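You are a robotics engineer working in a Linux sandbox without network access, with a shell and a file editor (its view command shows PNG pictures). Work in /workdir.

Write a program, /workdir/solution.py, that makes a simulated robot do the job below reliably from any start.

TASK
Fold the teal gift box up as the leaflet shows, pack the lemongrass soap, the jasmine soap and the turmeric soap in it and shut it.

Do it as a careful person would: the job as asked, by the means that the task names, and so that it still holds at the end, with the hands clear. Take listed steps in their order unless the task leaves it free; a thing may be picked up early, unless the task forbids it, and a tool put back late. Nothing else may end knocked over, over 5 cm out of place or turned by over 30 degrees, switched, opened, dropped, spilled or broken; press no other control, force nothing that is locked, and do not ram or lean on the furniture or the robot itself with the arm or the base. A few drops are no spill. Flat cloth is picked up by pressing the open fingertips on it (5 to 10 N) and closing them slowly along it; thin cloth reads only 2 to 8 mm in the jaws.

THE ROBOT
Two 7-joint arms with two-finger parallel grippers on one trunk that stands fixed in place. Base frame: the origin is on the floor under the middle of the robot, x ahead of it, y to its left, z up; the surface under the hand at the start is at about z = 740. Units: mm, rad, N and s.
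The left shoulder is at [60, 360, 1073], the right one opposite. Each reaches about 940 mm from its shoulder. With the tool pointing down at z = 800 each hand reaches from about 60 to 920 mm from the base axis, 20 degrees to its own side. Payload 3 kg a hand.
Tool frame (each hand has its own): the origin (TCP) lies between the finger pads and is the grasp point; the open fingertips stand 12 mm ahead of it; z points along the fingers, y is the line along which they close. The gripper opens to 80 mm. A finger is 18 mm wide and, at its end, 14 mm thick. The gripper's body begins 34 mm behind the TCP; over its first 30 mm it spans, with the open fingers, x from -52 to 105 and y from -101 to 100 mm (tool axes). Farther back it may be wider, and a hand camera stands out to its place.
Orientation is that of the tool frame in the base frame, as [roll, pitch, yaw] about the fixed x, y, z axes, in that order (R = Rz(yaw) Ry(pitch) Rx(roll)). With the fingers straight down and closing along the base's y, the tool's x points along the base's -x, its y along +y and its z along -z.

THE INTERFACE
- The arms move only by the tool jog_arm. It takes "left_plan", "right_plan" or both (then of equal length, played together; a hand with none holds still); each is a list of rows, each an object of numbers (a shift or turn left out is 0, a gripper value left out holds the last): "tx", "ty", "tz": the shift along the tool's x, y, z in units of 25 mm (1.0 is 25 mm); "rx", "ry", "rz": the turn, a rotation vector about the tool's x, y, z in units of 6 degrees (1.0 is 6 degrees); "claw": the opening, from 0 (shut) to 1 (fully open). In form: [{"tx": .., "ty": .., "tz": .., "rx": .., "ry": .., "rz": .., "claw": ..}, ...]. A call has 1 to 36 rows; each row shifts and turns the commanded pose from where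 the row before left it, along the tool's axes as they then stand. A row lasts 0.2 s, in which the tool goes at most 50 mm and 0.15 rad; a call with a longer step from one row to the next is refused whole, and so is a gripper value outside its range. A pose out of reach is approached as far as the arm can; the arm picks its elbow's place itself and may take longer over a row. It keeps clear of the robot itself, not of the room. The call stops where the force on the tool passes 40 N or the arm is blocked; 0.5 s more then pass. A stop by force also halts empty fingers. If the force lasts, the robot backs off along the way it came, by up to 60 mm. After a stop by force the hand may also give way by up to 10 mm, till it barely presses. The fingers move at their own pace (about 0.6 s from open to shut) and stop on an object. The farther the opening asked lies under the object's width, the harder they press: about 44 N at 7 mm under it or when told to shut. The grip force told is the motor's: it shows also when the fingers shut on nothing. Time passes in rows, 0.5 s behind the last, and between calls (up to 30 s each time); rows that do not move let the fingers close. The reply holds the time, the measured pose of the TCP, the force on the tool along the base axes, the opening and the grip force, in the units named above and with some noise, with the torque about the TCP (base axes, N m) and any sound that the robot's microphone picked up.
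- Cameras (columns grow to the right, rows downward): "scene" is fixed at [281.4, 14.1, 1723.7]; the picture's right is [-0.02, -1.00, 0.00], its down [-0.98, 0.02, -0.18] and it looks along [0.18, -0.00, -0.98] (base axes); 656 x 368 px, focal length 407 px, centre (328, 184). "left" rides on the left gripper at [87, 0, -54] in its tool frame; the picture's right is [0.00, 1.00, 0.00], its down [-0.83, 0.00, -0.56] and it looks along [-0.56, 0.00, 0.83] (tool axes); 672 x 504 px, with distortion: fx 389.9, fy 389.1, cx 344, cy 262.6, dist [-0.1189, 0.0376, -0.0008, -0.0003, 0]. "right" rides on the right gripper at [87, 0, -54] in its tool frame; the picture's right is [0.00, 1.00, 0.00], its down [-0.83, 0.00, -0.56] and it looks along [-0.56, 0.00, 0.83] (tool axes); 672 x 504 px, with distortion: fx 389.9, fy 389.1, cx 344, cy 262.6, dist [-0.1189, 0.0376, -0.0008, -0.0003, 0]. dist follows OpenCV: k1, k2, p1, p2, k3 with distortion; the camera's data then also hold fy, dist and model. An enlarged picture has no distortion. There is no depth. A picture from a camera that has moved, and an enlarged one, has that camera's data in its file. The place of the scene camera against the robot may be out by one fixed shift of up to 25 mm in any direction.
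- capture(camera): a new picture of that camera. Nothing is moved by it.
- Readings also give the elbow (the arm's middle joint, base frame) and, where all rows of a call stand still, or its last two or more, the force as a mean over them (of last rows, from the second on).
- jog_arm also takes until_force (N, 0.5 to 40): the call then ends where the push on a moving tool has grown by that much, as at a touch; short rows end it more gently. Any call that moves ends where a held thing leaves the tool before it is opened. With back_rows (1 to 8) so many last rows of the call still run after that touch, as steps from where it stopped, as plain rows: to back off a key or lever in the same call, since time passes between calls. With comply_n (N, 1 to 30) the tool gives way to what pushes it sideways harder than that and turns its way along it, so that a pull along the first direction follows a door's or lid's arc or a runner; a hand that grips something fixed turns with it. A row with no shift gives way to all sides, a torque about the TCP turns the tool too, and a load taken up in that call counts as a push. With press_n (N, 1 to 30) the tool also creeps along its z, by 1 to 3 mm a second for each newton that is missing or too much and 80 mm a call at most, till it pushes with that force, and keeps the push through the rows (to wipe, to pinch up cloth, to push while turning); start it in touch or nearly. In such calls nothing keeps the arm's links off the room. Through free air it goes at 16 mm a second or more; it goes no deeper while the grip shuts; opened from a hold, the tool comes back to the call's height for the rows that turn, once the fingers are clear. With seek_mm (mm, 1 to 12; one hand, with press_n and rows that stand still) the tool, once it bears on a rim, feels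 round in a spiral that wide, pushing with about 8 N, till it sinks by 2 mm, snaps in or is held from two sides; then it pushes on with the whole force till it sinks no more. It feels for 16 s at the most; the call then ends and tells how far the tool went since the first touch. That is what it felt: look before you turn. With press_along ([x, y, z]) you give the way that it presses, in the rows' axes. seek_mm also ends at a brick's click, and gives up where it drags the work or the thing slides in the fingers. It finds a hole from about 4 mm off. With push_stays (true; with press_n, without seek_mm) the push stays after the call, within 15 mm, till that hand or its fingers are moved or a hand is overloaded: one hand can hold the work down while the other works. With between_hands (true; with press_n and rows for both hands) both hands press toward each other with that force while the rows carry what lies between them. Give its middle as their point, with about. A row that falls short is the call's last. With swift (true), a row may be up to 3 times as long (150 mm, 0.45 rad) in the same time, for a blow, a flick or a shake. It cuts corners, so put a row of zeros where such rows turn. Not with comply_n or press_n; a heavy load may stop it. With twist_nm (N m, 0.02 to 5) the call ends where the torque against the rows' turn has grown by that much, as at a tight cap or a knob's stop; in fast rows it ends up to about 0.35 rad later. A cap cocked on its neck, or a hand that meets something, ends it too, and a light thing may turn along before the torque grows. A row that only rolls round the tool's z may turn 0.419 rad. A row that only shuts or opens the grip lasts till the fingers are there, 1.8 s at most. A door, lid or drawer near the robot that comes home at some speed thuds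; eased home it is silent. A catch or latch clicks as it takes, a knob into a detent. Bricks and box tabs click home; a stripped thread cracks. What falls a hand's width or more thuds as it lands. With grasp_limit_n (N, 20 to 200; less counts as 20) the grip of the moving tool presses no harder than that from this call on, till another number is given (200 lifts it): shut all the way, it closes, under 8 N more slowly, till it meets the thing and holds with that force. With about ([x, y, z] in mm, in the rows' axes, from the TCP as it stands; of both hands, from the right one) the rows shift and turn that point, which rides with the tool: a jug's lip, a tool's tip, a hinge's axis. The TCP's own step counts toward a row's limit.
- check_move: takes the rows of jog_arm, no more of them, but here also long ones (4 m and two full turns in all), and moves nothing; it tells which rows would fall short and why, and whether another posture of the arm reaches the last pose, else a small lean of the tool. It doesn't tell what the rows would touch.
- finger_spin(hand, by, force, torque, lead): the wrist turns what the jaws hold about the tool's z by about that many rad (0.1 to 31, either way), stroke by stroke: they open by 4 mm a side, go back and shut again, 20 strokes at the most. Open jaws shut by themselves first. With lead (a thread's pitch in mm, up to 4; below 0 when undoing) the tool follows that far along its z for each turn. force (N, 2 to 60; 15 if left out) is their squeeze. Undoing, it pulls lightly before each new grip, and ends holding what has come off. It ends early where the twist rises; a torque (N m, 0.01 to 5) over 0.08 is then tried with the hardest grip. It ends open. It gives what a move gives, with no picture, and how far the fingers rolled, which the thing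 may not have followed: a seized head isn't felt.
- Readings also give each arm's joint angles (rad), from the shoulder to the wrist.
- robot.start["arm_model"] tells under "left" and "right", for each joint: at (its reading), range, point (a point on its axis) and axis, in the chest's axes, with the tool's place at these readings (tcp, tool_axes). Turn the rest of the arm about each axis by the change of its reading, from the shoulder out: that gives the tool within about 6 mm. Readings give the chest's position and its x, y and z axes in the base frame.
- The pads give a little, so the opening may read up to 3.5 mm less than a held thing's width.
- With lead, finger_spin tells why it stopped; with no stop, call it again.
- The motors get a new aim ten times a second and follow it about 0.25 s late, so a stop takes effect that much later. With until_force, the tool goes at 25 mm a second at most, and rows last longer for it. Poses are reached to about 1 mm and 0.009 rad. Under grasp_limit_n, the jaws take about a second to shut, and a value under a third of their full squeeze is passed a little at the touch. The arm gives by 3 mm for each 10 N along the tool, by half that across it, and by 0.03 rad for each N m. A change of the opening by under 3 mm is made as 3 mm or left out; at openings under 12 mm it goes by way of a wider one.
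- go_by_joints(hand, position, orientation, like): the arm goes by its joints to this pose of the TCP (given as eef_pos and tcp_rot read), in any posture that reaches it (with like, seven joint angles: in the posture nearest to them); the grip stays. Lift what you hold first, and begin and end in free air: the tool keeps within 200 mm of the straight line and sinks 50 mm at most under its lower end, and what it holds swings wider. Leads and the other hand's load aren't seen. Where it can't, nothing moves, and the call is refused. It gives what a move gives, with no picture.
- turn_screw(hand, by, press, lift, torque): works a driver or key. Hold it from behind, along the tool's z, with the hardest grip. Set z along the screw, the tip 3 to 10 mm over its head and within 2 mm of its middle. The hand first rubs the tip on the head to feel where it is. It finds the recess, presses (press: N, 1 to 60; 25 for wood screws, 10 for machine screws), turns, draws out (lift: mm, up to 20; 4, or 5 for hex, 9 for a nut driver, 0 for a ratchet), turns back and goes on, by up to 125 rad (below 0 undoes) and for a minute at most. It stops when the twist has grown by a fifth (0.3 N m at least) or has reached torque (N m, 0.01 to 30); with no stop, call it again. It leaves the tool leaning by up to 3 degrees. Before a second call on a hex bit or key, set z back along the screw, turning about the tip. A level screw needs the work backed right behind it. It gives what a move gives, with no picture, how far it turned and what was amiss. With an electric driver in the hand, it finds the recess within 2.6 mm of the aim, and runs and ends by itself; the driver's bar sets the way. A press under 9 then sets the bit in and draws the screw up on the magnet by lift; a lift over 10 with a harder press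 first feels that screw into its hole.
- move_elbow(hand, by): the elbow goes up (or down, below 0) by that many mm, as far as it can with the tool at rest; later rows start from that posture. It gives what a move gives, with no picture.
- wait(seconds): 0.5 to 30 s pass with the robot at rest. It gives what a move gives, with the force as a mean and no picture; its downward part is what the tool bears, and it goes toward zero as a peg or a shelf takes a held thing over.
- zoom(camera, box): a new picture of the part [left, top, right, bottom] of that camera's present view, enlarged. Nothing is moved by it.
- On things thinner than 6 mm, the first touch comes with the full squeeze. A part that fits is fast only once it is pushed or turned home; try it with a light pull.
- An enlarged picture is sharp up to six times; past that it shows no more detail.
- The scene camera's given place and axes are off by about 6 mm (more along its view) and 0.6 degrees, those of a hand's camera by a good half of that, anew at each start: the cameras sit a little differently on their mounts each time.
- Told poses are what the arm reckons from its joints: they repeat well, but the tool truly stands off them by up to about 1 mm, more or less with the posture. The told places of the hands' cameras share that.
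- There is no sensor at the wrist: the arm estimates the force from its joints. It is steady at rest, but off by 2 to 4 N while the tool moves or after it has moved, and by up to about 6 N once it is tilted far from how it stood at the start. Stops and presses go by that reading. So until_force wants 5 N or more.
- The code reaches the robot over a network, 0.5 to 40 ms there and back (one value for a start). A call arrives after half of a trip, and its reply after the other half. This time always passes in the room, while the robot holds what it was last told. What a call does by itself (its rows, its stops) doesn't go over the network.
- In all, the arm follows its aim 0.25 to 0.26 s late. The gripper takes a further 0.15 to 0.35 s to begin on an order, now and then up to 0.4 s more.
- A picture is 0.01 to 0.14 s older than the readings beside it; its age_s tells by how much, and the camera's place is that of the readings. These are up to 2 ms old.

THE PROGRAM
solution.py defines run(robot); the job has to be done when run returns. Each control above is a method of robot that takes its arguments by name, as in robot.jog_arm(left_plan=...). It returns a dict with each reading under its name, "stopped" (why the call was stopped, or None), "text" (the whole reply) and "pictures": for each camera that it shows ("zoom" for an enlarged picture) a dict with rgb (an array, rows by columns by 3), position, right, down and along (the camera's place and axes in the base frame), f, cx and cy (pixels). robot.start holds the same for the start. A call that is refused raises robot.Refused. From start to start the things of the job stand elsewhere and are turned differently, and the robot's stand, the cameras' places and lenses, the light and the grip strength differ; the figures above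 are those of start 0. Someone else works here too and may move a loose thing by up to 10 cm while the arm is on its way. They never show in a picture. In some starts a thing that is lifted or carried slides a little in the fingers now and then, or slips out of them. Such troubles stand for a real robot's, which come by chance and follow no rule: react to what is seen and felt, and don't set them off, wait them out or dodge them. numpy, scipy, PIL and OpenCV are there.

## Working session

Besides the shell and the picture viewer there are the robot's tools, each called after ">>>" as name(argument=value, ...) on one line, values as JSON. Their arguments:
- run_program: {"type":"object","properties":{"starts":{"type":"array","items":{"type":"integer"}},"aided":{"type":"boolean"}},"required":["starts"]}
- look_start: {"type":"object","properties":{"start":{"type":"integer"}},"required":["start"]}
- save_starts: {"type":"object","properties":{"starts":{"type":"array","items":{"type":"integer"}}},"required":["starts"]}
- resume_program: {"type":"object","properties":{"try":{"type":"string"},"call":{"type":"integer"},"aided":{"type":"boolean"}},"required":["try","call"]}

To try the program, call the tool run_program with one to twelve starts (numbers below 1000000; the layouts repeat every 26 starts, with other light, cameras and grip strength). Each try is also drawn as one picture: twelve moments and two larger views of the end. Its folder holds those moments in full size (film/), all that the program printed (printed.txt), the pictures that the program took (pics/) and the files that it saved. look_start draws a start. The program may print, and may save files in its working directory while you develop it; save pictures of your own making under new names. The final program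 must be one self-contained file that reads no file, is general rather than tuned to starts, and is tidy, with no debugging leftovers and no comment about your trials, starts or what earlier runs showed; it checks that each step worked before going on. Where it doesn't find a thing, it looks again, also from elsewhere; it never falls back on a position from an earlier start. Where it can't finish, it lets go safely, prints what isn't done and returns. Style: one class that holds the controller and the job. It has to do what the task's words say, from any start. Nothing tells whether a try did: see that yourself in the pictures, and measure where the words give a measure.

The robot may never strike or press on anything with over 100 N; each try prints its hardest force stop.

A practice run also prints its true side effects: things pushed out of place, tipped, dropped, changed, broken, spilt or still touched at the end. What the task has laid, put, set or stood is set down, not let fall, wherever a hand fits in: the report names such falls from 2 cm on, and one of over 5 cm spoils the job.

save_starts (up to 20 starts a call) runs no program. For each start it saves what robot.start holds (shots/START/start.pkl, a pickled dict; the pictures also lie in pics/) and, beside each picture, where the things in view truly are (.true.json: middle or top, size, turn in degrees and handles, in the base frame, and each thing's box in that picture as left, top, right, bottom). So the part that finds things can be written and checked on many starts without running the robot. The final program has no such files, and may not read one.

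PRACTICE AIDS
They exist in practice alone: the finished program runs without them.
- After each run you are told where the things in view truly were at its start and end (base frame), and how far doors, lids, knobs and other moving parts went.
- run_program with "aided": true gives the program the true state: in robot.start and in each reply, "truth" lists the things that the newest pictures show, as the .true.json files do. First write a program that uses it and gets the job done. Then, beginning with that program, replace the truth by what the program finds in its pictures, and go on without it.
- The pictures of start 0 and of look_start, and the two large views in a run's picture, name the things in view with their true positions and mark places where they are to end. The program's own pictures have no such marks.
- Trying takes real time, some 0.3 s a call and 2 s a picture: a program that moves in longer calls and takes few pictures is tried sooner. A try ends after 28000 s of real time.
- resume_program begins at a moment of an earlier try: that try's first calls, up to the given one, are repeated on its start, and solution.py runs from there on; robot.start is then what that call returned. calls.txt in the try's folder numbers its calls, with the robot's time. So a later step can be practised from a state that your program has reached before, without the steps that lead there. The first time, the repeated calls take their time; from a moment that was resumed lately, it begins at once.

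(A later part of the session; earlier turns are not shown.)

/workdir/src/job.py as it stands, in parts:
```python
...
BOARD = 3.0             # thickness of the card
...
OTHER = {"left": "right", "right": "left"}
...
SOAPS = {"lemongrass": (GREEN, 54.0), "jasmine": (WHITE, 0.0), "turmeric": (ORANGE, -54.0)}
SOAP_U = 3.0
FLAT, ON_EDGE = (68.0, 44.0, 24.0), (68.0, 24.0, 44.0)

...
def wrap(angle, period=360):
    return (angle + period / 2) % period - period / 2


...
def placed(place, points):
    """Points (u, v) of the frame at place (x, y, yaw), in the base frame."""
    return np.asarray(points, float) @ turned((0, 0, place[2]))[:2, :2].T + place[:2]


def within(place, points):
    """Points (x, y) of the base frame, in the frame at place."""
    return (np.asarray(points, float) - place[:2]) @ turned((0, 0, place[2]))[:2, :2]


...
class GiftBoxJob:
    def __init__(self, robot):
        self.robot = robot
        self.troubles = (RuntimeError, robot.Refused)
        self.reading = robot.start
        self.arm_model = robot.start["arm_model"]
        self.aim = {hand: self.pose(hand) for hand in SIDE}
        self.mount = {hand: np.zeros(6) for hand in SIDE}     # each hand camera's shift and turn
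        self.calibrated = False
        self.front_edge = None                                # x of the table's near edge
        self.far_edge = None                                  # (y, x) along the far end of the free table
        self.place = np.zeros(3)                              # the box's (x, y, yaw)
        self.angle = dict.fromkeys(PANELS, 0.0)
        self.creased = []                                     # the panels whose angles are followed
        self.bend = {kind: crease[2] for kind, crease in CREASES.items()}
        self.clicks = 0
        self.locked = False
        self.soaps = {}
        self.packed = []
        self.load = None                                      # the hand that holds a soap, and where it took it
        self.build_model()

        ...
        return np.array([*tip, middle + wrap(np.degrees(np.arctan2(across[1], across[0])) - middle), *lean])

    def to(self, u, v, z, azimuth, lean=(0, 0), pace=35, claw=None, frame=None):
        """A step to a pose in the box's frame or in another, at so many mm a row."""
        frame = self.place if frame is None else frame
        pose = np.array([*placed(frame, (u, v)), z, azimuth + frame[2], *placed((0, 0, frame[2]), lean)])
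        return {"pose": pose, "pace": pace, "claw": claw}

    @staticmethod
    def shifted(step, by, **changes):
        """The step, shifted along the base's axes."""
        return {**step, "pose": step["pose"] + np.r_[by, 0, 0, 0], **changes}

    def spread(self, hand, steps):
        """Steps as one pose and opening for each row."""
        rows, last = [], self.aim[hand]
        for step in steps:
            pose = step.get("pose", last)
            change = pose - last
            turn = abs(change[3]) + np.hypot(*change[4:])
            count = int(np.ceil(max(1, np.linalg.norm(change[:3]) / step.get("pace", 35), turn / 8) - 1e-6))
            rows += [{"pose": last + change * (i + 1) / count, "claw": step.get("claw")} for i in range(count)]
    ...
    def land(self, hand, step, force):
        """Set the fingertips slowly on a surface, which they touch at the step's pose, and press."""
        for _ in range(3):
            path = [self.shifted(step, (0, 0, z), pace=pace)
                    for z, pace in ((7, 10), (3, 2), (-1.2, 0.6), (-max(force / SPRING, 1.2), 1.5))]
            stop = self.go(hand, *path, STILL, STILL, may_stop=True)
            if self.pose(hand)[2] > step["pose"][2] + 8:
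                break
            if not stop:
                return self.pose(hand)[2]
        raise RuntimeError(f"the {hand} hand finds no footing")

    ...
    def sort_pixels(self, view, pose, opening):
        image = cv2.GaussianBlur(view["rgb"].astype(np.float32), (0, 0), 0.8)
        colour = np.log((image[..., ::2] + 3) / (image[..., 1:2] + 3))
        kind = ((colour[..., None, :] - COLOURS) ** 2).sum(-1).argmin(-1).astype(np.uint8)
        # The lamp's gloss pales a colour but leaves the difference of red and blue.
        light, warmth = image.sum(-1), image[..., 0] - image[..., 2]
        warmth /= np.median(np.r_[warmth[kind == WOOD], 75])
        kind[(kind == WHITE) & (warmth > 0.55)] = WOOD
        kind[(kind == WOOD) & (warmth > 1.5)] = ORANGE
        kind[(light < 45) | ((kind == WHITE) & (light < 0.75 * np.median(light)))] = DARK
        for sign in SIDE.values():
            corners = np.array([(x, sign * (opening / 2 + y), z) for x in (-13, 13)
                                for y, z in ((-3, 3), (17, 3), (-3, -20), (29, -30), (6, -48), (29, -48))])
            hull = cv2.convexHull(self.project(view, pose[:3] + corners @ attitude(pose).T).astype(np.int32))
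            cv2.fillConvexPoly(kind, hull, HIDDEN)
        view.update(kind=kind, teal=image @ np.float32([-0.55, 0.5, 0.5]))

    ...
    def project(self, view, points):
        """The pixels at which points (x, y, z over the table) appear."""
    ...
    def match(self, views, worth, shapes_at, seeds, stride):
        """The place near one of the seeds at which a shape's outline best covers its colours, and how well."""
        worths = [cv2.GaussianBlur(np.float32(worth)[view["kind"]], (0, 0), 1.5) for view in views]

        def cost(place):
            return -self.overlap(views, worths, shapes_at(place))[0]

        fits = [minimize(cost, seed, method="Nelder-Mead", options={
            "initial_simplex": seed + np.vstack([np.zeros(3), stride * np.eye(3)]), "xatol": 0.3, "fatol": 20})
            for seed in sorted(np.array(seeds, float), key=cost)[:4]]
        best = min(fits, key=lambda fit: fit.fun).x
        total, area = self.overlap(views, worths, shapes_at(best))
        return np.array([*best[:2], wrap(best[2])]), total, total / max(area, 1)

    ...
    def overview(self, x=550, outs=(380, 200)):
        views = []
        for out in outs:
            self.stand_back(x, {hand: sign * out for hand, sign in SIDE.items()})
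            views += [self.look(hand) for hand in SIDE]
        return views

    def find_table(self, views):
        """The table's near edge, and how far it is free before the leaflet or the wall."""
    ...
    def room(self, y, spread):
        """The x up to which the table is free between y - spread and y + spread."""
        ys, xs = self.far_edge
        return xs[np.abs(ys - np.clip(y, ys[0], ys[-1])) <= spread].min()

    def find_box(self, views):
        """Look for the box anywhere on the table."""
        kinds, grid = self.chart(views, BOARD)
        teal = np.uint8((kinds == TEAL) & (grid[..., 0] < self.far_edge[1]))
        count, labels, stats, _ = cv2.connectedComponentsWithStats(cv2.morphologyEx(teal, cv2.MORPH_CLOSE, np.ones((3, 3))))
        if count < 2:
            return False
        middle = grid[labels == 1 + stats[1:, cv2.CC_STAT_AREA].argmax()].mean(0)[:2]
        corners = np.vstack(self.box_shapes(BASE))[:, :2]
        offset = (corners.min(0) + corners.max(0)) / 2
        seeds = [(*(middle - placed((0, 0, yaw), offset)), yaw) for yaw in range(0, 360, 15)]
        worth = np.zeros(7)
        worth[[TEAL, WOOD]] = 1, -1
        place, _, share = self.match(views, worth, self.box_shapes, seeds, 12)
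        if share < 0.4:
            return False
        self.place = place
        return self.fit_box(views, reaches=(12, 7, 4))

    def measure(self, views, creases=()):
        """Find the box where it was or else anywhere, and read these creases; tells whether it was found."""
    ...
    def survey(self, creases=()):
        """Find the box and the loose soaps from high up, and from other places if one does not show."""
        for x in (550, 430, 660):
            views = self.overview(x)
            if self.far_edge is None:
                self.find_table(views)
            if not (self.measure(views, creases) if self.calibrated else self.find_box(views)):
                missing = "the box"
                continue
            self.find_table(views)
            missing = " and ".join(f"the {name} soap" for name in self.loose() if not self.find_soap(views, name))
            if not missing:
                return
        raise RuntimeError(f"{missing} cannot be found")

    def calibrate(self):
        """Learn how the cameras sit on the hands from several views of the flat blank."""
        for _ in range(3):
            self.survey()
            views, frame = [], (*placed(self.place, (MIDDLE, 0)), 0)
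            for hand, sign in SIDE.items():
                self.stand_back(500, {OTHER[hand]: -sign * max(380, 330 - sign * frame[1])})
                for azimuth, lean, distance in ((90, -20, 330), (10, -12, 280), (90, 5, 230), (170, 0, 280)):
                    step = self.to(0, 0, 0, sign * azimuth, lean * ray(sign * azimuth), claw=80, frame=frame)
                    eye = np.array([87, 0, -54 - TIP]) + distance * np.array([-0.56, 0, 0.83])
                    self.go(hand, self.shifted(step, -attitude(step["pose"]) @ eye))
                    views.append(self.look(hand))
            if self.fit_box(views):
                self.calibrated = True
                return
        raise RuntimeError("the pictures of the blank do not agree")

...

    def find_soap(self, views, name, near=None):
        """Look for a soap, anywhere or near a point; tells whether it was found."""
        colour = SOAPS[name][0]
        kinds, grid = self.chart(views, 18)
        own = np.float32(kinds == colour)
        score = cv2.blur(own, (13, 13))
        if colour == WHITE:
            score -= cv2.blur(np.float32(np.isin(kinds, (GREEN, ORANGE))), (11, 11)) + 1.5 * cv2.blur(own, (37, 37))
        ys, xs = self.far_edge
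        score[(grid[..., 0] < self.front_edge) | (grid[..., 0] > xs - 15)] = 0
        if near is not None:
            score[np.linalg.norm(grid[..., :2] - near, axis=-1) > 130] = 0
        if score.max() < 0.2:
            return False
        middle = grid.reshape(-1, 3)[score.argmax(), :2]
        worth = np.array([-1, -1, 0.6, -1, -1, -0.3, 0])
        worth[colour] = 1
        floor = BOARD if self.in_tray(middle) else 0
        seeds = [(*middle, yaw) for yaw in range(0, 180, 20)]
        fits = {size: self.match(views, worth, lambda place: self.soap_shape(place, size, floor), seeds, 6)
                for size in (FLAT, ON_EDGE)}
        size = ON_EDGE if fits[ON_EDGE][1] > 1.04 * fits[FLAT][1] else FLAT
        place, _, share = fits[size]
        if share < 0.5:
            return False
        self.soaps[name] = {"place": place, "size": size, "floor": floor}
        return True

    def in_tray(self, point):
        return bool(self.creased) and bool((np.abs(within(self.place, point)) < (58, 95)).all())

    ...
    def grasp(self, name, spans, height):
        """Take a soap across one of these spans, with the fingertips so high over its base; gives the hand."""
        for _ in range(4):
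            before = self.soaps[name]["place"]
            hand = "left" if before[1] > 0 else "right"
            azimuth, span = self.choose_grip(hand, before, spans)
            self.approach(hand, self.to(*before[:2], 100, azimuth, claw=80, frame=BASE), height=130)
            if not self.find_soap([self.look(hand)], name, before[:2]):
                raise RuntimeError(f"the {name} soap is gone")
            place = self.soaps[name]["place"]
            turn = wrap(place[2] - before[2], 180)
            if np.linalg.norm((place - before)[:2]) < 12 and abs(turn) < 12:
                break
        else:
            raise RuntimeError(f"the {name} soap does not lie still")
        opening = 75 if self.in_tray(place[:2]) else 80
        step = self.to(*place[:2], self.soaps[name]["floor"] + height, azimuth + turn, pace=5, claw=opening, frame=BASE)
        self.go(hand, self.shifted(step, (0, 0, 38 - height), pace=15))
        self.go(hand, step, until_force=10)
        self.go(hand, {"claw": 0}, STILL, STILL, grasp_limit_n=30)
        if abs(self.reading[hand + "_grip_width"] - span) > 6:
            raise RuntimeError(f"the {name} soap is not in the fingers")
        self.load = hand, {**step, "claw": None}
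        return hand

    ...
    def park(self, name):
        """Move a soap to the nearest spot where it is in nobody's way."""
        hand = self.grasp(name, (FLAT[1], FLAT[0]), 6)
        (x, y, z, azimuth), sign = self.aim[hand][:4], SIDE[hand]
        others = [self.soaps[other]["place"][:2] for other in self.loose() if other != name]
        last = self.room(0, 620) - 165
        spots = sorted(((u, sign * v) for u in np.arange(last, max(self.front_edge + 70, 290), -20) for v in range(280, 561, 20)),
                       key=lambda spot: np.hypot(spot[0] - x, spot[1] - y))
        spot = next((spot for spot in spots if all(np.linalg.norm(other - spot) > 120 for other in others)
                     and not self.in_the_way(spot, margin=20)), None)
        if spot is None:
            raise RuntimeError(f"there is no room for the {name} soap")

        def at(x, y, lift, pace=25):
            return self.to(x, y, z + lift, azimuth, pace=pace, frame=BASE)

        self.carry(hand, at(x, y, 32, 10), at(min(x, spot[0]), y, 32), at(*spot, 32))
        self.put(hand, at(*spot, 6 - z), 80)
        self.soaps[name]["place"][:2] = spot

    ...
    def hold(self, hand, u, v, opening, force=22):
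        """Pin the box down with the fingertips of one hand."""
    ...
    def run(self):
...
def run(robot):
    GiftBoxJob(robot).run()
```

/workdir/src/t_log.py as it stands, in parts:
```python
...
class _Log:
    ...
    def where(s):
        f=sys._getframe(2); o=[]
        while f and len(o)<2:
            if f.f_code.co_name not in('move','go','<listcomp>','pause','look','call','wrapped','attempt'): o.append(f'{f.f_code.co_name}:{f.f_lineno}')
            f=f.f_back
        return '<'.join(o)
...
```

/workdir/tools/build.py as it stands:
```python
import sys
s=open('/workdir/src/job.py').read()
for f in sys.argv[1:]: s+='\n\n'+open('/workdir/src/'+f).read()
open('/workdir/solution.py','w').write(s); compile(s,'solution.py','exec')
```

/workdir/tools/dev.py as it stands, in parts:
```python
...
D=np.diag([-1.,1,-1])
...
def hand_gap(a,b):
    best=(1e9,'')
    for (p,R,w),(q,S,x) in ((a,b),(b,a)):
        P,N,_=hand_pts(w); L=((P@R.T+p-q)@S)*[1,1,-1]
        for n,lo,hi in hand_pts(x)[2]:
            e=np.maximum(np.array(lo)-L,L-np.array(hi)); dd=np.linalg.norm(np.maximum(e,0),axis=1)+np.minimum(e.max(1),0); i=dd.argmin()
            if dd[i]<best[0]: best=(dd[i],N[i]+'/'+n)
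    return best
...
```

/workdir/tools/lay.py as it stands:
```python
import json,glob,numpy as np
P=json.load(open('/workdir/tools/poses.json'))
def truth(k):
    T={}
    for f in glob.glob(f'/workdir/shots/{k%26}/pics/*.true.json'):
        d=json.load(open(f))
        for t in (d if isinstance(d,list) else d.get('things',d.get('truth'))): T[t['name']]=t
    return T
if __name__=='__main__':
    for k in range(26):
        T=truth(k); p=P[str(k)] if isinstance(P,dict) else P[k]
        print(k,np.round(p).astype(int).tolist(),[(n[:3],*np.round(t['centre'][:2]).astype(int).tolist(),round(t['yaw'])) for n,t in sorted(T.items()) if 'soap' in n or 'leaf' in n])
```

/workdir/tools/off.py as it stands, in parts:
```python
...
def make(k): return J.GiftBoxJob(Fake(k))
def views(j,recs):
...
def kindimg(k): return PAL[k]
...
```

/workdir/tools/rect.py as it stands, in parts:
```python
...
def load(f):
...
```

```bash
        self.go(hand, *map(behind, np.arange(final, 90, -12)), step(max(16, width * ray(final / 2)[0]), grab + 2, 8), step(24, 60, 15))

    def fold_side(self, hand):
        sign = SIDE[hand]
        self.hold(OTHER[hand], 28, -sign * 45, 80)
        self.fold_up(hand, f"{hand} side", np.array([-22, sign * 96.5]), sign * 180, 27, 8)
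        self.angle.update({f"{hand} front ear": -12, f"{hand} back ear": -12})

    def fold_ear(self, hand, end):
        """Pinch an ear and swing it round its crease into the box."""
        sign, way, final = SIDE[hand], 1 if end == "back" else -1, self.bend["ear"]

        def at(angle, z=21, pace=8, claw=None):
            u, v = (58.2, 96.5) + 40 * ray(-angle)
            return self.to(way * u, sign * v, z, sign * (90 + way * (90 - angle)), pace=pace, claw=claw)

        first = max(0, self.angle[f"{hand} {end} ear"])
        self.hold(OTHER[hand], 0, -sign * 64, 50, 18)
        self.approach(hand, at(first, claw=36), height=80)
        self.go(hand, {"claw": 0}, STILL, *map(at, np.arange(first + 7.5, final, 7.5)), at(final), STILL, STILL)
        self.pause(6)
        self.go(hand, *map(at, np.arange(final - 7.5, 87, -7.5)), at(87), {"claw": 30}, at(87, 60, 12))

    def fold_front(self):
        """Raise the front wall, roll it over the ears and push its tabs home."""
        hand, opening = "right", 30

        def at(u, z, pace=6, claw=None):
            return self.to(u, -58, z, -90, pace=pace, claw=claw)

        def step(out, z, pace=6, gap=0):
            return at(-61.5 - out - FINGER - gap / 2, z, pace, gap)

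        def behind(angle, radius, lower, gap):
            cos, sin = ray(angle)
            return step(radius * cos + 1.5 * sin, table + max(0.3, 1.5 * (1 - cos) + radius * sin - lower), gap=gap)

        def rolled(wall, curl):
            out, z = 39 * ray(wall) + 7 * ray(wall + 0.58 * curl) + 23.5 * ray(wall + curl) + 1.5 * ray(wall + curl - 90)
            return step(out, z + 1.5, gap=opening)

        self.hold("left", 100, 28, 80, 26)
        table, _ = self.lift_edge(hand, step, 85.5, [*range(2, 20, 2), *range(20, 57, 3)], sag=1 / 15)
        self.go(hand, *(behind(angle, min(92, 79 + 0.7 * (56 - angle)), 6, 0) for angle in range(52, 9, -6)),
                step(92.5, table + 7, gap=opening), STILL, STILL)
        self.go(hand, *(behind(angle, 82.5 - angle / 15, 11, opening) for angle in range(16, 69, 4)), STILL)
        self.go(hand, *(rolled(*curl) for curl in ((62, 25), (70, 28), (77, 33), (83, 42), (86, 55), (86, 66), (86, 76))), STILL)
        self.go(hand, rolled(86, 90), at(-54.5, 40, 3), at(-51.5, 28, 3), at(-49.5, 15, 3), at(-49, 8, 2), at(-49, 4.6, 1), STILL)
        for gap in (24, 18, 13, 0):
            self.go(hand, at(-63 + max(gap, 10) / 2, 4.6, 2, gap), *[STILL] * 4)
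        self.angle.update({"front wall": 90, "wall top": 80, "inner wall": 100})
        self.clicks = 0
        for z in (1, -2, -4, -6):
            if self.go(hand, at(-58, z, 0.7), STILL, STILL, may_stop=True) or self.clicks >= 2:
                break
        self.locked = self.clicks >= 2
        self.go(hand, at(-58, 5, 2), {"claw": 20}, STILL, at(-58, 60, 8))
        if self.locked:
            self.go(hand, at(-57, 52, 8, claw=0), STILL, STILL)
            self.land(hand, at(-57, 42.5), 34)
            self.angle.update({"wall top": 88, "inner wall": 91})
            self.angle.update({f"{side} front ear": 90 for side in SIDE})
            self.rise(hand, 75)

    def fold_wing(self, hand):
        sign = SIDE[hand]
        self.hold(OTHER[hand], 128, -sign * 48, 60)
        self.fold_up(hand, f"{hand} wing", np.array([168, sign * 92]), sign * 180, 21, 8)

    def fold_flap(self):
        """Crease the flap only lightly: its spring against the front wall is what keeps the lid shut."""
        self.hold("left", 125, 50, 80, 26)
        self.fold_up("right", "flap", np.array([213.5, -26]), -90, 21, 2)

    def fold_back(self):
        """Take the lid by its right wing and stand it up together with the back wall."""
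        def at(angle, out=13, pace=8):
            u, z = (61.5, BOARD / 2) + 88.5 * ray(angle) + out * ray(angle + 90)
            return self.to(u, -91.5, z, 0, (25 - angle, 0), pace=pace)

        first, final = self.angle["back wall"], self.bend["wall"]
        self.hold("left", -72, 55, 80)
        self.approach("right", {**at(first, 70), "claw": 30}, height=150)
        self.go("right", at(first, 50), at(first), {"claw": 0}, STILL)
        self.go("right", *map(at, np.arange(first + 5, final, 5)), at(final), STILL)
        self.pause(20)
        self.go("right", *map(at, range(85, 54, -5)), {"claw": 24}, STILL, at(55, 45))

    def crease(self, name, fold, *args):
        """Fold a panel, further each time, till it keeps its angle."""
        kind = name.split()[-1]
        wanted, slack, _, most = CREASES[kind]

        def act():
            fold(*args)
            self.angle[name] = wanted
            act.done = True

        for _ in range(5):
            folded = self.attempt(fold, *args)
            if folded:
                self.angle[name] = wanted
            self.settle([name], upset=not folded)
            if self.angle[name] >= wanted - slack:
                return
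            if folded and self.angle[name] > wanted / 2:
                self.bend[kind] = min(most, self.bend[kind] + (wanted - self.angle[name]) / KEPT)
        raise RuntimeError(f"the {name} does not stay folded")

    def lock_front(self):
        for _ in range(4):
            folded = self.attempt(self.fold_front)
            self.settle(["front wall"] if self.locked else ["front wall", "wall top", "inner wall"], upset=not folded)
            if self.locked and self.angle["front wall"] > 80:
                return
            self.locked = False
        raise RuntimeError("the front wall's tabs do not catch")

    # ------------------------------------------------------------------ packing and shutting

    def place_soap(self, name):
        self.stand_by(out=210)
        hand = self.grasp(name, (FLAT[0],), 13)
        sign, v = SIDE[hand], SOAPS[name][1]

        def at(v, z, pace=25):
            return self.to(SOAP_U, v, z, sign * 90, pace=pace)

        here = {"pose": self.aim[hand]}
        if self.in_tray(here["pose"][:2]):
            self.carry(hand, self.shifted(here, (0, 0, 46), pace=8))
        else:
            self.carry(hand, self.shifted(here, (0, 0, 32), pace=10), at(sign * 200, 45), at(sign * 170, 61))
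            self.confirm()
        self.carry(hand, at(v, 61))
        self.put(hand, at(v, BOARD + 13), 73)
        self.soaps[name]["place"] = np.array([*placed(self.place, (SOAP_U, v)), self.place[2]])

    def pack(self, name):
        """Lay a soap at its place in the box."""
        for _ in range(6):
            views = self.settle(upset=not self.attempt(self.place_soap, name))
            if not self.find_soap(views, name, self.soaps[name]["place"][:2]):
                self.survey()
            soap = self.soaps[name]
            u, v = within(self.place, soap["place"][:2]) - (SOAP_U, SOAPS[name][1])
            if soap["size"] == FLAT and abs(u) < 10 and abs(v) < 6 and abs(wrap(soap["place"][2] - self.place[2], 180)) < 8:
                self.packed.append(name)
                return
        raise RuntimeError(f"the {name} soap does not get into the box")

    def close_lid(self):
        """Swing the lid over with the right hand while the left one stops the box and then tucks the flap in."""
        def tilted(point, roll, out, pace=8):
            u, z = point + out * ray(-roll)
            return self.to(u, -22, z, -90, (roll, 0), pace=pace, claw=80)

        def push(angle):
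            wall, roll = np.interp(angle, (48, 80, 100), (48, 77, 90)), np.interp(angle, (70, 130), (10, 35))
            point = on_lid(wall, angle - wall, np.interp(angle, (60, 100, 140), (97, 90, 85)))
            if angle <= 75:
                point = on_lid(wall, angle - wall, 113) + (1.5 * ray(angle)[0], 0) - 16 * ray(90 - roll)
            return tilted(point, roll, 40 + FINGER)

        def rock(lid, pace=3):
            """One fingertip backs the back wall; the other bears on the lid."""
            heel = np.array([63.0, 25.0])
            return tilted(heel, np.degrees(np.arccos((heel - on_lid(90, lid, 0)) @ ray(lid) / 80)) - lid, -40, pace)

        def front(u, v, z, pace=35, claw=None):
            return self.to(u, v, z, 180, (-30, 0), pace=pace, claw=claw)

        def tuck(lid, flap, radius=22, back=0, pace=3):
            u, z = on_lid(90, lid, 113, 0) + radius * ray(90 + lid + flap) + 1.5 * ray(lid + flap)
            return front(u - 7.6 - back, 22, max(z, 51.5) - 4.4, pace)

        def together(**steps):
            """Move both hands, each by as much farther as its arm has given way."""
            self.move({hand: [self.shifted(step, (self.aim[hand] - self.pose(hand))[:3] * (1, 0, 1)), STILL]
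                       for hand, step in steps.items()})

        self.approach("right", self.shifted(push(40), (0, 0, 100)), height=180)
        self.approach("left", front(-95, 0, 90, claw=70))
        self.confirm()
        self.go("left", front(-85, 0, 20, 10), front(-71, 0, 12, 3))
        self.go("right", {**push(40), "pace": 15}, *map(push, range(46, 101, 6)))
        self.go("right", *map(push, range(105, 146, 5)))
        self.go("left", front(-110, 0, 20, claw=0), front(-120, 22, 70))
        self.go("right", rock(62, 4), rock(66), STILL)
        self.go("left", tuck(66, 35, back=30, pace=35), tuck(66, 35, pace=10))
        for lid, flap, radius in ((66, 55, 22), (66, 70, 22), (66, 85, 22), (66, 100, 22), (66, 112, 22), (66, 114, 22),
                                  (69, 112, 23), (72, 109, 23), (74, 107, 21), (76, 105, 17), (78, 103, 14)):
            together(left=tuck(lid, flap, radius), right=rock(lid))
        self.go("left", front(-100, 22, 70, 10), self.to(-110, 150, 130, 110))
        for lid in (84, 87, 90, 92):
            self.go("right", rock(lid, 1), STILL)
        self.pause(6)
        self.go("right", rock(80, 2), STILL, self.shifted(rock(80), (15, 0, 40), pace=6))
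        self.angle.update({"back wall": 88, "lid": 92, "flap": 88})

    def shut(self):
        for _ in range(4):
            closed = self.attempt(self.close_lid)
            self.pause(5)
            self.settle(["back wall", "lid"], upset=not closed)
            if self.angle["back wall"] > 80 and self.angle["back wall"] + self.angle["lid"] > 174:
                return
        raise RuntimeError("the lid does not stay shut")

    # ------------------------------------------------------------------ the job

    def attempt(self, action, *args):
        """Try an action; if it runs into trouble, let go and tell so."""
        try:
            action(*args)
        except self.troubles as trouble:
            print("Trying again:", trouble)
            self.let_go()
            return False
        return True

    def prepare(self):
        self.calibrate()
        self.settle(upset=True)

    def steps(self):
        """What is to be done: for each step its name, its method and the method's arguments."""
        def creases(fold, pattern, *cases):
            return [("fold the " + pattern.format(*case), self.crease, pattern.format(*case), fold, *case) for case in cases]

        hands = [(hand,) for hand in SIDE]
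        return [("make room for the work", self.prepare),
                *creases(self.fold_side, "{} side", *hands),
                *creases(self.fold_ear, "{} {} ear", *((hand, end) for hand in SIDE for end in ("back", "front"))),
                ("lock the front wall", self.lock_front),
                *creases(self.fold_wing, "{} wing", *hands),
                *creases(self.fold_flap, "flap", ()),
                *creases(self.fold_back, "back wall", ()),
                *((f"pack the {name} soap", self.pack, name) for name in SOAPS),
                ("shut the lid", self.shut)]

    def run(self):
        steps = self.steps()
        for index, (_, method, *args) in enumerate(steps):
            try:
                method(*args)
            except self.troubles as trouble:
                print(f"Giving up: {trouble}. Not done:", "; ".join(step[0] for step in steps[index:]))
                self.attempt(self.let_go)
                return
        print("The box is folded, packed and shut.")


def run(robot):
    GiftBoxJob(robot).run()
'''
rep('''
        def act():
            fold(*args)
            self.angle[name] = wanted
            act.done = True

        for _ in range(5):''','''        for _ in range(5):''')
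open('/workdir/src/job.py','w').write(s)
E
cat > src/t_log.py <<'E'
# ---- development logging (not part of the final program)
import pickle, sys, time, os
_SH={'right side':'RS','left side':'LS','right front ear':'RFE','left front ear':'LFE','right back ear':'RBE','left back ear':'LBE','front wall':'FW','wall top':'WT','inner wall':'IW','back wall':'BW','lid':'LID','right wing':'RW','left wing':'LW','flap':'FL'}
_PIV={'RS':(0,-96.5),'LS':(0,96.5),'FW':(-61.5,0),'BW':(61.5,0)}
_FLAT={'WT':((-100.5,0),'FW'),'IW':((-107.5,0),'FW WT'),'LID':((100.5,0),'BW'),'FL':((213.5,0),'BW LID'),'RW':((157.3,-91.85),'BW LID'),'LW':((157.3,91.85),'BW LID'),
      'RFE':((-58.3,-116.8),'RS'),'LFE':((-58.3,116.8),'LS'),'RBE':((58.2,-116.8),'RS'),'LBE':((58.2,116.8),'LS')}
def _f(x,n=1): return '['+' '.join(f'{a:.{n}f}' for a in x)+']'
class _Log:
    def __init__(s,robot,n0=0):
        s.r=robot; s.start=robot.start; s.Refused=robot.Refused; s.n=n0; s.ang={}; s.soap={}; s.tp=None; s.box=None; s.job=None; s.f=open('log.txt','w'); s.note(robot.start); s.last={}; s.clock=0
    def w(s,t): s.f.write(t+'\n'); s.f.flush()
    def note(s,r):
        A=[];B=[]; T=r.get('truth') or []
        for t in T:
            n=t['name']
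            if n=='teal gift box': s.box=t; A.append((0,0)); B.append(t['centre'][:2])
            elif 'now' in t: s.ang[_SH[n[14:].replace('lid wing','wing').replace('lid flap','flap')]]=t['now']
            elif 'soap' in n: s.soap[n.split()[0]]=t
        for t in T:
            if 'now' in t:
                k=_SH[t['name'][14:].replace('lid wing','wing').replace('lid flap','flap')]
                if k in _PIV: A.append(_PIV[k]); B.append(t['pivot'][:2])
                elif all(abs(s.ang.get(x,90))<2 for x in _FLAT[k][1].split()): A.append(_FLAT[k][0]); B.append(t['pivot'][:2])
        if len(A)>=3:
            A=np.array(A,float);B=np.array(B,float); a=A-A.mean(0); b=B-B.mean(0)
            y=np.degrees(np.arctan2((a[:,0]*b[:,1]-a[:,1]*b[:,0]).sum(),(a*b).sum())); s.tp=np.r_[B.mean(0)-placed((0,0,y),A.mean(0)),y]
        elif s.box: s.tp=np.r_[s.box['centre'][:2],s.box['yaw']+90]
    def where(s):
        f=sys._getframe(2); o=[]
        while f and len(o)<2:
            if f.f_code.co_name not in('move','go','<listcomp>','pause','look','call','wrapped','attempt'): o.append(f'{f.f_code.co_name}:{f.f_lineno}')
            f=f.f_back
        return '<'.join(o)
    def err(s):
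        j=s.job
        return '' if s.tp is None else 'err'+_f([*within(s.tp,j.place[:2]),wrap(j.place[2]-s.tp[2])])
    def __getattr__(s,name):
        def call(**kw):
            try: r=getattr(s.r,name)(**kw)
            except s.Refused as e: s.w(f'REFUSED {name} {s.where()} {e}'); s.n+=0; raise
            s.n+=1; s.note(r); j=s.job; s.clock=r.get('clock',s.clock)
            if name!='capture':
                keep=j.reading; j.reading=r; o=f"{s.n} {r['clock']:.0f}s {s.where()} "
                for h in SIDE:
                    if h+'_plan' in kw or name!='jog_arm':
                        p=j.pose(h); o+=f"{h[0].upper()}{_f([*within(j.place,p[:2]),p[2]])}a{p[3]:.0f} F{_f(r[h+'_wrist_force'],0)} w{r[h+'_grip_width']:.0f}/{r[h+'_grasp_force']:.0f} s{j.arm_shape(h,r[h+'_joint angles'])[2]:.0f} "
                j.reading=keep
                ch={k:v for k,v in s.ang.items() if abs(v-s.last.get(k,0))>1.4}; s.last.update(ch)
                o+=s.err()+(f" t{s.box['tilt']}" if s.box and s.box['tilt'] else '')+' '+' '.join(f'{k}{v:.0f}' for k,v in ch.items())
                ex=[l for l in r['text'].split('\n') if l and not l.startswith(('left','right','clock','chest','stops so'))]
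                s.w(o+(' !! '+str(ex)[:260] if ex else '')+(' STOP '+r['stopped'][:110] if r['stopped'] else ''))
            return r
        return call
def _patch(name,after):
    orig=getattr(GiftBoxJob,name)
    def wrapped(self,*a,**k):
        r=orig(self,*a,**k); after(self,self.robot,r,*a,**k); return r
    setattr(GiftBoxJob,name,wrapped)
def _look(j,L,v,hand):
    v['n']=L.n; os.makedirs('views',exist_ok=True)
    pickle.dump(({k:x for k,x in v.items() if k not in('kind','teal','rgb')},j.pose(hand),j.reading[hand+'_grip_width'],L.tp,dict(L.ang),dict(L.soap),j.place,dict(j.angle),list(j.creased),j.mount),open(f'views/{L.n}.pkl','wb'))
_patch('look',_look)
_patch('fit_box',lambda j,L,r,views,**k:L.w(f"   fit {[v['n'] for v in views]} {r} {[(int(a),int(b)) for a,b in j.agreement]} {_f(j.place)} {L.err()} "+' '.join(f"{_SH[n]}{j.angle[n]:.0f}/{L.ang.get(_SH[n],0):.0f}" for n in j.creased if abs(j.angle[n]-L.ang.get(_SH[n],-99))>2.5 or n==j.creased[-1])))
_patch('read_crease',lambda j,L,r,views,n:L.w(f"   read {n} {j.angle[n]:.0f} true {L.ang.get(_SH[n])}"))
_patch('find_table',lambda j,L,r,views:L.w(f"   table edge {j.front_edge} room {j.room(0,110)} {j.room(0,240)} {j.room(0,620)}"))
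def _soap(j,L,r,views,n,near=None):
    t=L.soap.get(n); p=j.soaps[n]['place'] if r else None
    L.w(f"   soap {n} {[v['n'] for v in views]} {r} "+(f"{_f(p)} {j.soaps[n]['size']}" if r else '')+(f" err{_f([*(p[:2]-t['centre'][:2]),wrap(p[2]-t['yaw']+90,180)])} z{t['centre'][2]-740:.0f}" if r and t else ''))
_patch('find_soap',_soap)
_patch('cluttered',lambda j,L,r,views:r and L.w('   CLUTTERED'))
_patch('let_go',lambda j,L,r:L.w('   LET GO'))
RESUME=None; LAST=99
def run(robot):
    first=0
    if RESUME:
        st=pickle.load(open(f'/workdir/runs/{RESUME[0]}/state{RESUME[1]}.pkl','rb')); robot.start.setdefault('arm_model',st['job']['arm_model']); first=RESUME[1]
    L=_Log(robot,st['n'] if RESUME else 0); j=GiftBoxJob(L); L.job=j
    if RESUME: j.__dict__.update({k:v for k,v in st['job'].items() if k!='bend'}); L.ang={**st['ang'],**L.ang}
    steps=j.steps()[:LAST+1]; out=[]
    def wrap_step(i,label,method):
        def go(*a):
            pickle.dump({'n':L.n,'ang':L.ang,'job':{k:v for k,v in j.__dict__.items() if k not in('robot','troubles','reading','steps','hinge','corners','faces','edge_points')}},open(f'state{i}.pkl','wb'))
            L.w(f'=== {i} {label} (call {L.n})'); method(*a)
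        return go
    j.steps=lambda:[(s[0],wrap_step(i,s[0],s[1]),*s[2:]) for i,s in enumerate(steps)][first:]
    j.run(); L.w('=== end'); print(L.n,'calls',' '.join(f'{k}{v:.0f}' for k,v in L.ang.items()))
E
echo 'LAST=2' > src/t_opt.py; ./py tools/build.py t_log.py t_opt.py; wc -l src/job.py
```

```text
1148 src/job.py
```

```bash
cd /workdir; cat > tools/dry.py <<'E'
"""dry run: ideal arms, no vision; checks row limits and hand clearance"""
from off import *
import dev as D
from scipy.spatial.transform import Rotation as Rot
class Dry(Fake):
    Refused=type('Refused',(Exception,),{})
    def __init__(s,k):
        super().__init__(k); s.r=dict(s.start,stopped=None,text='heard: click, click'); s.worst={}; s.rows=0; s.calls=0
    def jog_arm(s,**kw):
        P={h:kw[h+'_plan'] for h in J.SIDE if h+'_plan' in kw}; n=len(next(iter(P.values()))); assert 1<=n<=36 and all(len(p)==n for p in P.values()); s.rows+=n; s.calls+=1
        f=sys._getframe(1)
        while f.f_code.co_name in('move','go','approach','rise','land','carry','together','lift_edge','hold'): f=f.f_back
        tag=f'{f.f_code.co_name}:{f.f_lineno}'
        for i in range(n):
            S=[]
            for h in J.SIDE:
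                R=Rot.from_euler('xyz',s.r[h+'_tcp_rot']).as_matrix(); p=np.array(s.r[h+'_eef_pos'],float)
                if h in P:
                    d=P[h][i]; t=25*np.array([d.get(k,0) for k in('tx','ty','tz')]); w=np.radians(6*np.array([d.get(k,0) for k in('rx','ry','rz')]))
                    assert np.linalg.norm(t)<=50 and np.linalg.norm(w)<=.15,(tag,t,w)
                    p=p+R@t; R=R@Rot.from_rotvec(w).as_matrix(); s.r[h+'_eef_pos']=p; s.r[h+'_tcp_rot']=Rot.from_matrix(R).as_euler('xyz')
                    if 'claw' in d:
                        s.r[h+'_grip_width']=80*d['claw']; s.r[h+'_grasp_force']=0
                        if d['claw']==0 and tag.startswith('grasp'): s.r[h+'_grip_width']=44 if sys._getframe(4).f_code.co_name=='park' else 68; s.r[h+'_grasp_force']=20
                S.append((p+12.4*R[:,2]-[0,0,740],R,s.r[h+'_grip_width']))
            if np.linalg.norm(S[0][0]-S[1][0])<300:
                g=D.hand_gap(*S)
                if g[0]<s.worst.get(tag,(12,))[0]: s.worst[tag]=(round(g[0]),g[1])
        return dict(s.r)
    def wait(s,seconds): return dict(s.r)
    def go_by_joints(s,**k): return dict(s.r)
k=int(sys.argv[1]); R=Dry(k); G=J.GiftBoxJob
G.look=lambda s,h:None; G.fit_box=lambda s,*a,**k:True; G.cluttered=lambda s,v:False; G.find_soap=lambda s,*a:True; G.swing_elbow=lambda *a:0; G.find_table=lambda *a:0; G.find_box=lambda *a:True
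def rc(s,v,n):
    if n not in s.creased: s.creased.append(n)
G.read_crease=rc
j=G(R); j.place=np.array(P[str(k)] if isinstance(P,dict) else P[k],float); j.front_edge=float(sys.argv[2]); ys=np.arange(-620,621,4.); j.far_edge=(ys,np.where(abs(ys)<210,j.front_edge+460,950))
for n,t in truth(k).items():
    if 'soap' in n: j.soaps[n.split()[0]]={'place':np.array([*t['centre'][:2],t['yaw']-90]),'size':J.FLAT,'floor':0}
for n in ('park','slide_box'):
    def w(s,a,f=getattr(G,n),n=n): f(s,a); print(n,a if n=='park' else a.round(),s.soaps[a]['place'].round() if n=='park' else '')
    setattr(G,n,w)
j.run(); print(R.rows,R.calls,R.worst)
E
./py tools/dry.py 8 330; cat > /tmp/a.py <<'E'
from off import *
for k in (0,10,22):
    j=make(k); V=views(j,pickle.load(open(f'/workdir/runs/057_start{k}/survey.pkl','rb'))); T=truth(k)
    j.find_table(V); t=time.time(); ok=j.find_box(V); print(k,j.front_edge,j.room(0,110),ok,j.place.round(1),j.agreement,round(time.time()-t,1))
    for n in J.SOAPS:
        t=time.time(); print('  ',n,j.find_soap(V,n) and (j.soaps[n]['place'].round(),j.soaps[n]['size']),T.get(n+' soap',{}).get('centre'),round(time.time()-t,1))
E
./py /tmp/a.py
```

```text
park lemongrass [545. 280.  64.]
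park jasmine [405. 280.  -7.]
park turmeric [ 625. -300.  -75.]
slide_box [ 590.   26. -147.] 
slide_box [548.  48. -87.] 
slide_box [507.  22. -27.] 
slide_box [502.   0.   0.] 
slide_box [512.   0.   0.] 
slide_box [437.   0.   0.] 
The box is folded, packed and shut.
3038 374 {'fold_up:898': (2, 'l7/body'), 'fold_up:900': (2, 'l7/body'), 'fold_ear:919': (8, 'body/bump'), 'close_lid:1086': (8, 'body/bump'), 'close_lid:1087': (8, 'bump/body')}
0 248.0 712.0 True [396.9  57.2   9.3] [(np.int64(229), np.int64(230)), (np.int64(183), np.int64(189))] 1.3
   lemongrass (array([512., 267.,  68.]), (68.0, 44.0, 24.0)) [513.0, 276.0, 752.0] 0.2
   jasmine (array([373., 283.,  12.]), (68.0, 44.0, 24.0)) [374.0, 290.0, 752.0] 0.2
   turmeric False [471.0, -196.0, 752.0] 0.2
10 196.0 704.0 True [ 419.  -244.2  100.2] [(np.int64(321), np.int64(326)), (np.int64(157), np.int64(160))] 1.0
   lemongrass (array([332., 220., 133.]), (68.0, 24.0, 44.0)) None 0.2
   jasmine (array([622., 119.,  42.]), (68.0, 44.0, 24.0)) [622.0, 115.0, 752.0] 0.2
   turmeric (array([ 405., -478.,   19.]), (68.0, 44.0, 24.0)) [404.0, -482.0, 752.0] 0.3
22 196.0 692.0 True [328.6 -56.9   0.7] [(np.int64(190), np.int64(194)), (np.int64(205), np.int64(215))] 1.1
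   lemongrass False [368.0, 156.0, 752.0] 0.2
   jasmine (array([498., 191.,  -0.]), (68.0, 44.0, 24.0)) [498.0, 189.0, 752.0] 0.2
   turmeric (array([ 257., -237.,  114.]), (68.0, 44.0, 24.0)) [258.0, -241.0, 752.0] 0.2
```

```bash
cd /workdir; cat > /tmp/a.py <<'E'
from off import *
rows=[]
for k,p,h in ((0,(471,-196),1),(22,(368,156),0),(10,(332,220),0),(22,(258,-241),1)):
    j=make(k); v=views(j,pickle.load(open(f'/workdir/runs/057_start{k}/survey.pkl','rb')))[h]
    x,y=j.project(v,np.array([[*p,12.]]))[0].astype(int); sl=np.s_[y-45:y+45,x-45:x+45]
    rows.append(np.vstack([cv2.resize(a[sl],None,fx=3,fy=3,interpolation=0) for a in (v['rgb'][...,::-1].copy(),kindimg(v['kind']))]))
cv2.imwrite('/workdir/v/s.png',np.hstack(rows))
E
./py /tmp/a.py
```

```text
(no output)
```

View /workdir/v/s.png

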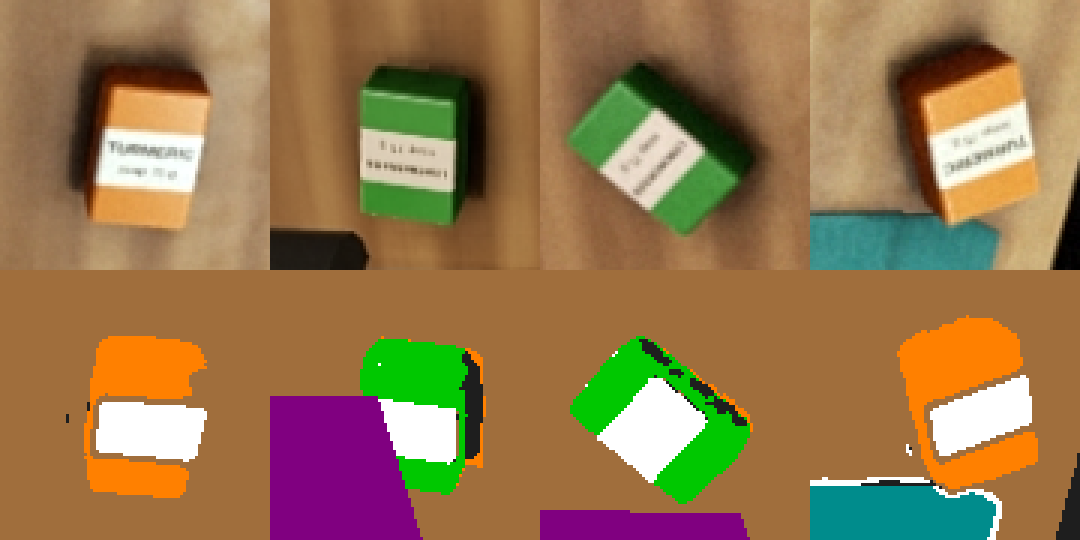

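```bash
cd /workdir; cat > tools/ed.py <<'E'
class Ed:
    def __init__(e,p='/workdir/src/job.py'): e.p=p; e.s=open(p).read()
    def rep(e,a,b,n=1):
        assert e.s.count(a)==n,(a,e.s.count(a)); e.s=e.s.replace(a,b)
    def cut(e,a,b,new):
        assert e.s.count(a)==1,(a,e.s.count(a))
        i=e.s.index(a); j=e.s.index(b,i) if b else len(e.s); e.s=e.s[:i]+new+e.s[j:]
    def __enter__(e): return e
    def __exit__(e,t,*a):
        if t is None: compile(e.s,'x','exec'); open(e.p,'w').write(e.s)
E
./py - <<'E'
from ed import Ed
with Ed() as e:
    e.rep('FLAT, ON_EDGE = (68.0, 44.0, 24.0), (68.0, 24.0, 44.0)','SOAP_LENGTH, SOAP_WIDTH, SOAP_HEIGHT = 68.0, 44.0, 24.0')
    e.rep('''for x in (-13, 13)
                                for y, z in ((-3, 3), (17, 3), (-3, -20), (29, -30), (6, -48), (29, -48))])''','''for x in (-9.5, 9.5)
                                for y, z in ((-1, 0), (14, 0), (-1, -20), (27, -28), (6, -48), (29, -48))])''')
    e.cut('    @staticmethod\n    def soap_shape','    def find_soap','''    @staticmethod
    def soap_shape(place, floor):
        corners = np.array([(u, v) for u in (-0.5, 0.5) for v in (-0.5, 0.5)]) * (SOAP_LENGTH - 1, SOAP_WIDTH - 1)
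        return [np.array([(*corner, z) for corner in placed(place, corners) for z in (floor, floor + SOAP_HEIGHT)])]

''')
    e.cut('        worth = np.array([-1, -1, 0.6','    def in_tray','''        worth = np.array([-1, -1, 0.7, -1, -1, 0, 0])
        worth[colour] = 1
        floor = BOARD if self.in_tray(middle) else 0
        seeds = [(*middle, yaw) for yaw in range(0, 180, 20)]
        place, share = self.match(views, worth, lambda place: self.soap_shape(place, floor), seeds, 6)
        if share < 0.35:
            return False
        self.soaps[name] = place
        return True

''')
    e.rep('return np.array([*best[:2], wrap(best[2])]), total, total / max(area, 1)','return np.array([*best[:2], wrap(best[2])]), total / max(area, 1)')
    e.rep('place, _, share = self.match','place, share = self.match')
    e.s=e.s.replace('self.soaps[name]["place"]','self.soaps[name]').replace('self.soaps[other]["place"]','self.soaps[other]')
    e.rep('''        opening = 75 if self.in_tray(place[:2]) else 80
        step = self.to(*place[:2], self.soaps[name]["floor"] + height,''','''        floor, opening = (BOARD, 75) if self.in_tray(place[:2]) else (0, 80)
        step = self.to(*place[:2], floor + height,''')
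    e.s=e.s.replace('FLAT[0]','SOAP_LENGTH').replace('FLAT[1]','SOAP_WIDTH')
    e.rep('''            soap = self.soaps[name]
            u, v = within(self.place, soap["place"][:2]) - (SOAP_U, SOAPS[name][1])
            if soap["size"] == FLAT and abs(u) < 10 and abs(v) < 6 and abs(wrap(soap["place"][2] - self.place[2], 180)) < 8:
''','''            u, v = within(self.place, self.soaps[name][:2]) - (SOAP_U, SOAPS[name][1])
            if abs(u) < 10 and abs(v) < 6 and abs(wrap(self.soaps[name][2] - self.place[2], 180)) < 8:
''')
    e.rep('self.soaps = {}\n',"self.soaps = {}                                       # each soap's (x, y, yaw)\n")
    e.rep('''            if self.far_edge is None:
                self.find_table(views)
            if not (self.measure(views, creases) if self.calibrated else self.find_box(views)):
                missing = "the box"
                continue
            self.find_table(views)
            missing =''','''            if not self.creased:
                self.find_table(views)
            if not self.measure(views, creases):
                missing = "the box"
                continue
            missing =''')
    e.rep('''        for _ in range(3):
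            self.survey()
            views, frame''','''        for x in (550, 430, 660):
            views = self.overview(x)
            self.find_table(views)
            if not self.find_box(views):
                continue
            views, frame''')
    e.rep('"the pictures of the blank do not agree"','"the flat box cannot be found"')
    e.rep('self.hold(OTHER[hand], 28, -sign * 45, 80)','self.hold(OTHER[hand], 28, -sign * 50, 80)')
    e.rep('128, -sign * 48, 60','128, -sign * 56, 60')
with Ed('/workdir/src/t_log.py') as e:
    e.rep("p=j.soaps[n]['place'] if r","p=j.soaps[n] if r"); e.rep(""" {j.soaps[n]['size']}\"""",'"')
with Ed('/workdir/tools/dry.py') as e:
    e.rep("{'place':np.array([*t['centre'][:2],t['yaw']-90]),'size':J.FLAT,'floor':0}","np.array([*t['centre'][:2],t['yaw']-90.])"); e.rep("s.soaps[a]['place']","s.soaps[a]")
E
./py tools/dry.py 8 330 | tail -2; echo 'LAST=7' > src/t_opt.py; ./py tools/build.py t_log.py t_opt.py
```

```text
The box is folded, packed and shut.
3038 374 {'fold_up:897': (4, 'bump/body'), 'fold_up:899': (4, 'bump/body'), 'fold_ear:918': (8, 'body/bump'), 'close_lid:1084': (8, 'body/bump'), 'close_lid:1085': (8, 'bump/body')}
```

>>> run_program(starts=[0], aided=true)

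```text
start 0: the program ran to its end; ended at 404 s after 241 calls; force stops 7, the hardest at 81 N; side effects: none; picture: runs/058_start0/film.png
truly, at the start (base frame, mm): teal gift box middle [400.0, 65.0, 741.0], turned -80.0 degrees; lemongrass soap middle [513.0, 276.0, 752.0], turned 161.0 degrees; teal gift box inside top [401.0, 66.0, 743.0], turned -80.0 degrees; jasmine soap middle [374.0, 290.0, 752.0], turned -78.0 degrees; turmeric soap middle [471.0, -196.0, 752.0], turned 174.0 degrees; teal gift box right side middle [419.0, -49.0, 741.0], turned to 0.0 degrees (shut 90.0, open 0.0); teal gift box right front ear middle [338.0, -63.0, 741.0], turned to 0.0 degrees (shut 90.0, open 0.0); teal gift box right back ear middle [498.0, -36.0, 741.0], turned to 0.0 degrees (shut 90.0, open 0.0); teal gift box front wall middle [319.0, 52.0, 741.0], turned to -0.0 degrees (shut 90.0, open 0.0); teal gift box back wall middle [480.0, 79.0, 741.0], turned to -0.0 degrees (shut 90.0, open 0.0); teal gift box wall top middle [297.0, 48.0, 741.0], turned to -0.0 degrees (shut 90.0, open 0.0); teal gift box left lid wing middle [540.0, 197.0, 741.0], turned to 0.0 degrees (shut 90.0, open 0.0); teal gift box inner wall middle [275.0, 44.0, 741.0], turned to 0.0 degrees (shut 90.0, open 0.0); teal gift box right lid wing middle [575.0, -13.0, 741.0], turned to 0.0 degrees (shut 90.0, open 0.0); teal gift box left back ear middle [460.0, 193.0, 741.0], turned to 0.0 degrees (shut 90.0, open 0.0); teal gift box lid middle [555.0, 91.0, 741.0], turned to -0.0 degrees (shut 90.0, open 0.0)
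truly, at the end (base frame, mm): teal gift box middle [435.0, -9.0, 742.0], turned -86.0 degrees; lemongrass soap middle [513.0, 276.0, 752.0], turned 161.0 degrees; teal gift box inside top [437.0, -8.0, 743.0], turned -86.0 degrees; jasmine soap middle [374.0, 290.0, 752.0], turned -78.0 degrees; turmeric soap middle [481.0, -277.0, 752.0], turned 175.0 degrees; teal gift box right side middle [443.0, -124.0, 742.0], turned to 0.2 degrees (shut 90.0, open 0.0); teal gift box left side middle [427.0, 107.0, 742.0], turned to 0.7 degrees (shut 90.0, open 0.0); teal gift box left back ear middle [508.0, 113.0, 742.0], turned to 0.0 degrees (shut 90.0, open 0.0); teal gift box right back ear middle [524.0, -119.0, 742.0], turned to 0.0 degrees (shut 90.0, open 0.0); teal gift box right front ear middle [361.0, -130.0, 742.0], turned to 0.0 degrees (shut 90.0, open 0.0); teal gift box left front ear middle [345.0, 101.0, 742.0], turned to 0.0 degrees (shut 90.0, open 0.0); teal gift box left lid wing middle [587.0, 108.0, 742.0], turned to 0.0 degrees (shut 90.0, open 0.0); teal gift box back wall middle [516.0, -3.0, 741.0], turned to -0.0 degrees (shut 90.0, open 0.0); teal gift box right lid wing middle [602.0, -104.0, 742.0], turned to 0.2 degrees (shut 90.0, open 0.0); teal gift box front wall middle [354.0, -14.0, 742.0], turned to 0.0 degrees (shut 90.0, open 0.0); teal gift box lid middle [592.0, 2.0, 742.0], turned to 0.0 degrees (shut 90.0, open 0.0)
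truly, parts that move: teal gift box right side turns from 90 (shut) to 0 (open) degrees: 0 at the start, 0 to 0.2 on the way, 0.2 at the end; teal gift box right front ear turns from 90 (shut) to 0 (open) degrees: 0 at the start, 0 to 0 on the way, 0 at the end; teal gift box right back ear turns from 90 (shut) to 0 (open) degrees: 0 at the start, 0 to 0 on the way, 0 at the end; teal gift box front wall turns from 90 (shut) to 0 (open) degrees: -0 at the start, -0 to -0 on the way, 0 at the end; teal gift box back wall turns from 90 (shut) to 0 (open) degrees: -0 at the start, -0 to -0 on the way, -0 at the end; teal gift box wall top turns from 90 (shut) to 0 (open) degrees: -0 at the start, -0 to -0 on the way, -0 at the end; teal gift box left lid wing turns from 90 (shut) to 0 (open) degrees: 0 at the start, 0 to 0 on the way, 0 at the end; teal gift box inner wall turns from 90 (shut) to 0 (open) degrees: 0 at the start, 0 to 0 on the way, -0 at the end
While arranging things: stopped in row 5 (left hand): the force on the tool passed its limit at 40 N (the readings are from after the stop); the commanded pose is now the measured one
Trying again: stopped in row 3 (left hand): the force on the tool passed its limit at 81 N (the readings are from after the stop); the commanded pose is now the measured one
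Trying again: stopped in row 4 (left hand): the force on the tool passed its limit at 43 N (the readings are from after the stop); the commanded pose is now the measured one
Trying again: stopped in row 4 (left hand): the force on the tool passed its limit at 67 N (the readings are from after the stop); the commanded pose is now the measured one
Trying again: stopped in row 5 (left hand): the force on the tool passed its limit at 45 N (the readings are from after the stop); the commanded pose is now the measured one
Trying again: stopped in row 3 (left hand): the force on the tool passed its limit at 43 N (the readings are from after the stop); the commanded pose is now the measured one
Giving up: the left side does not stay folded. Not done: fold the left side; fold the right side; fold the left back ear; fold the left front ear; fold the right back ear; fold the right front ear; lock the front wall
241 calls RS0 RFE0 RBE0 FW0 BW-0 WT-0 LW0 IW-0 RW0 LBE0 LID0 FL0 LS1 LFE0
```

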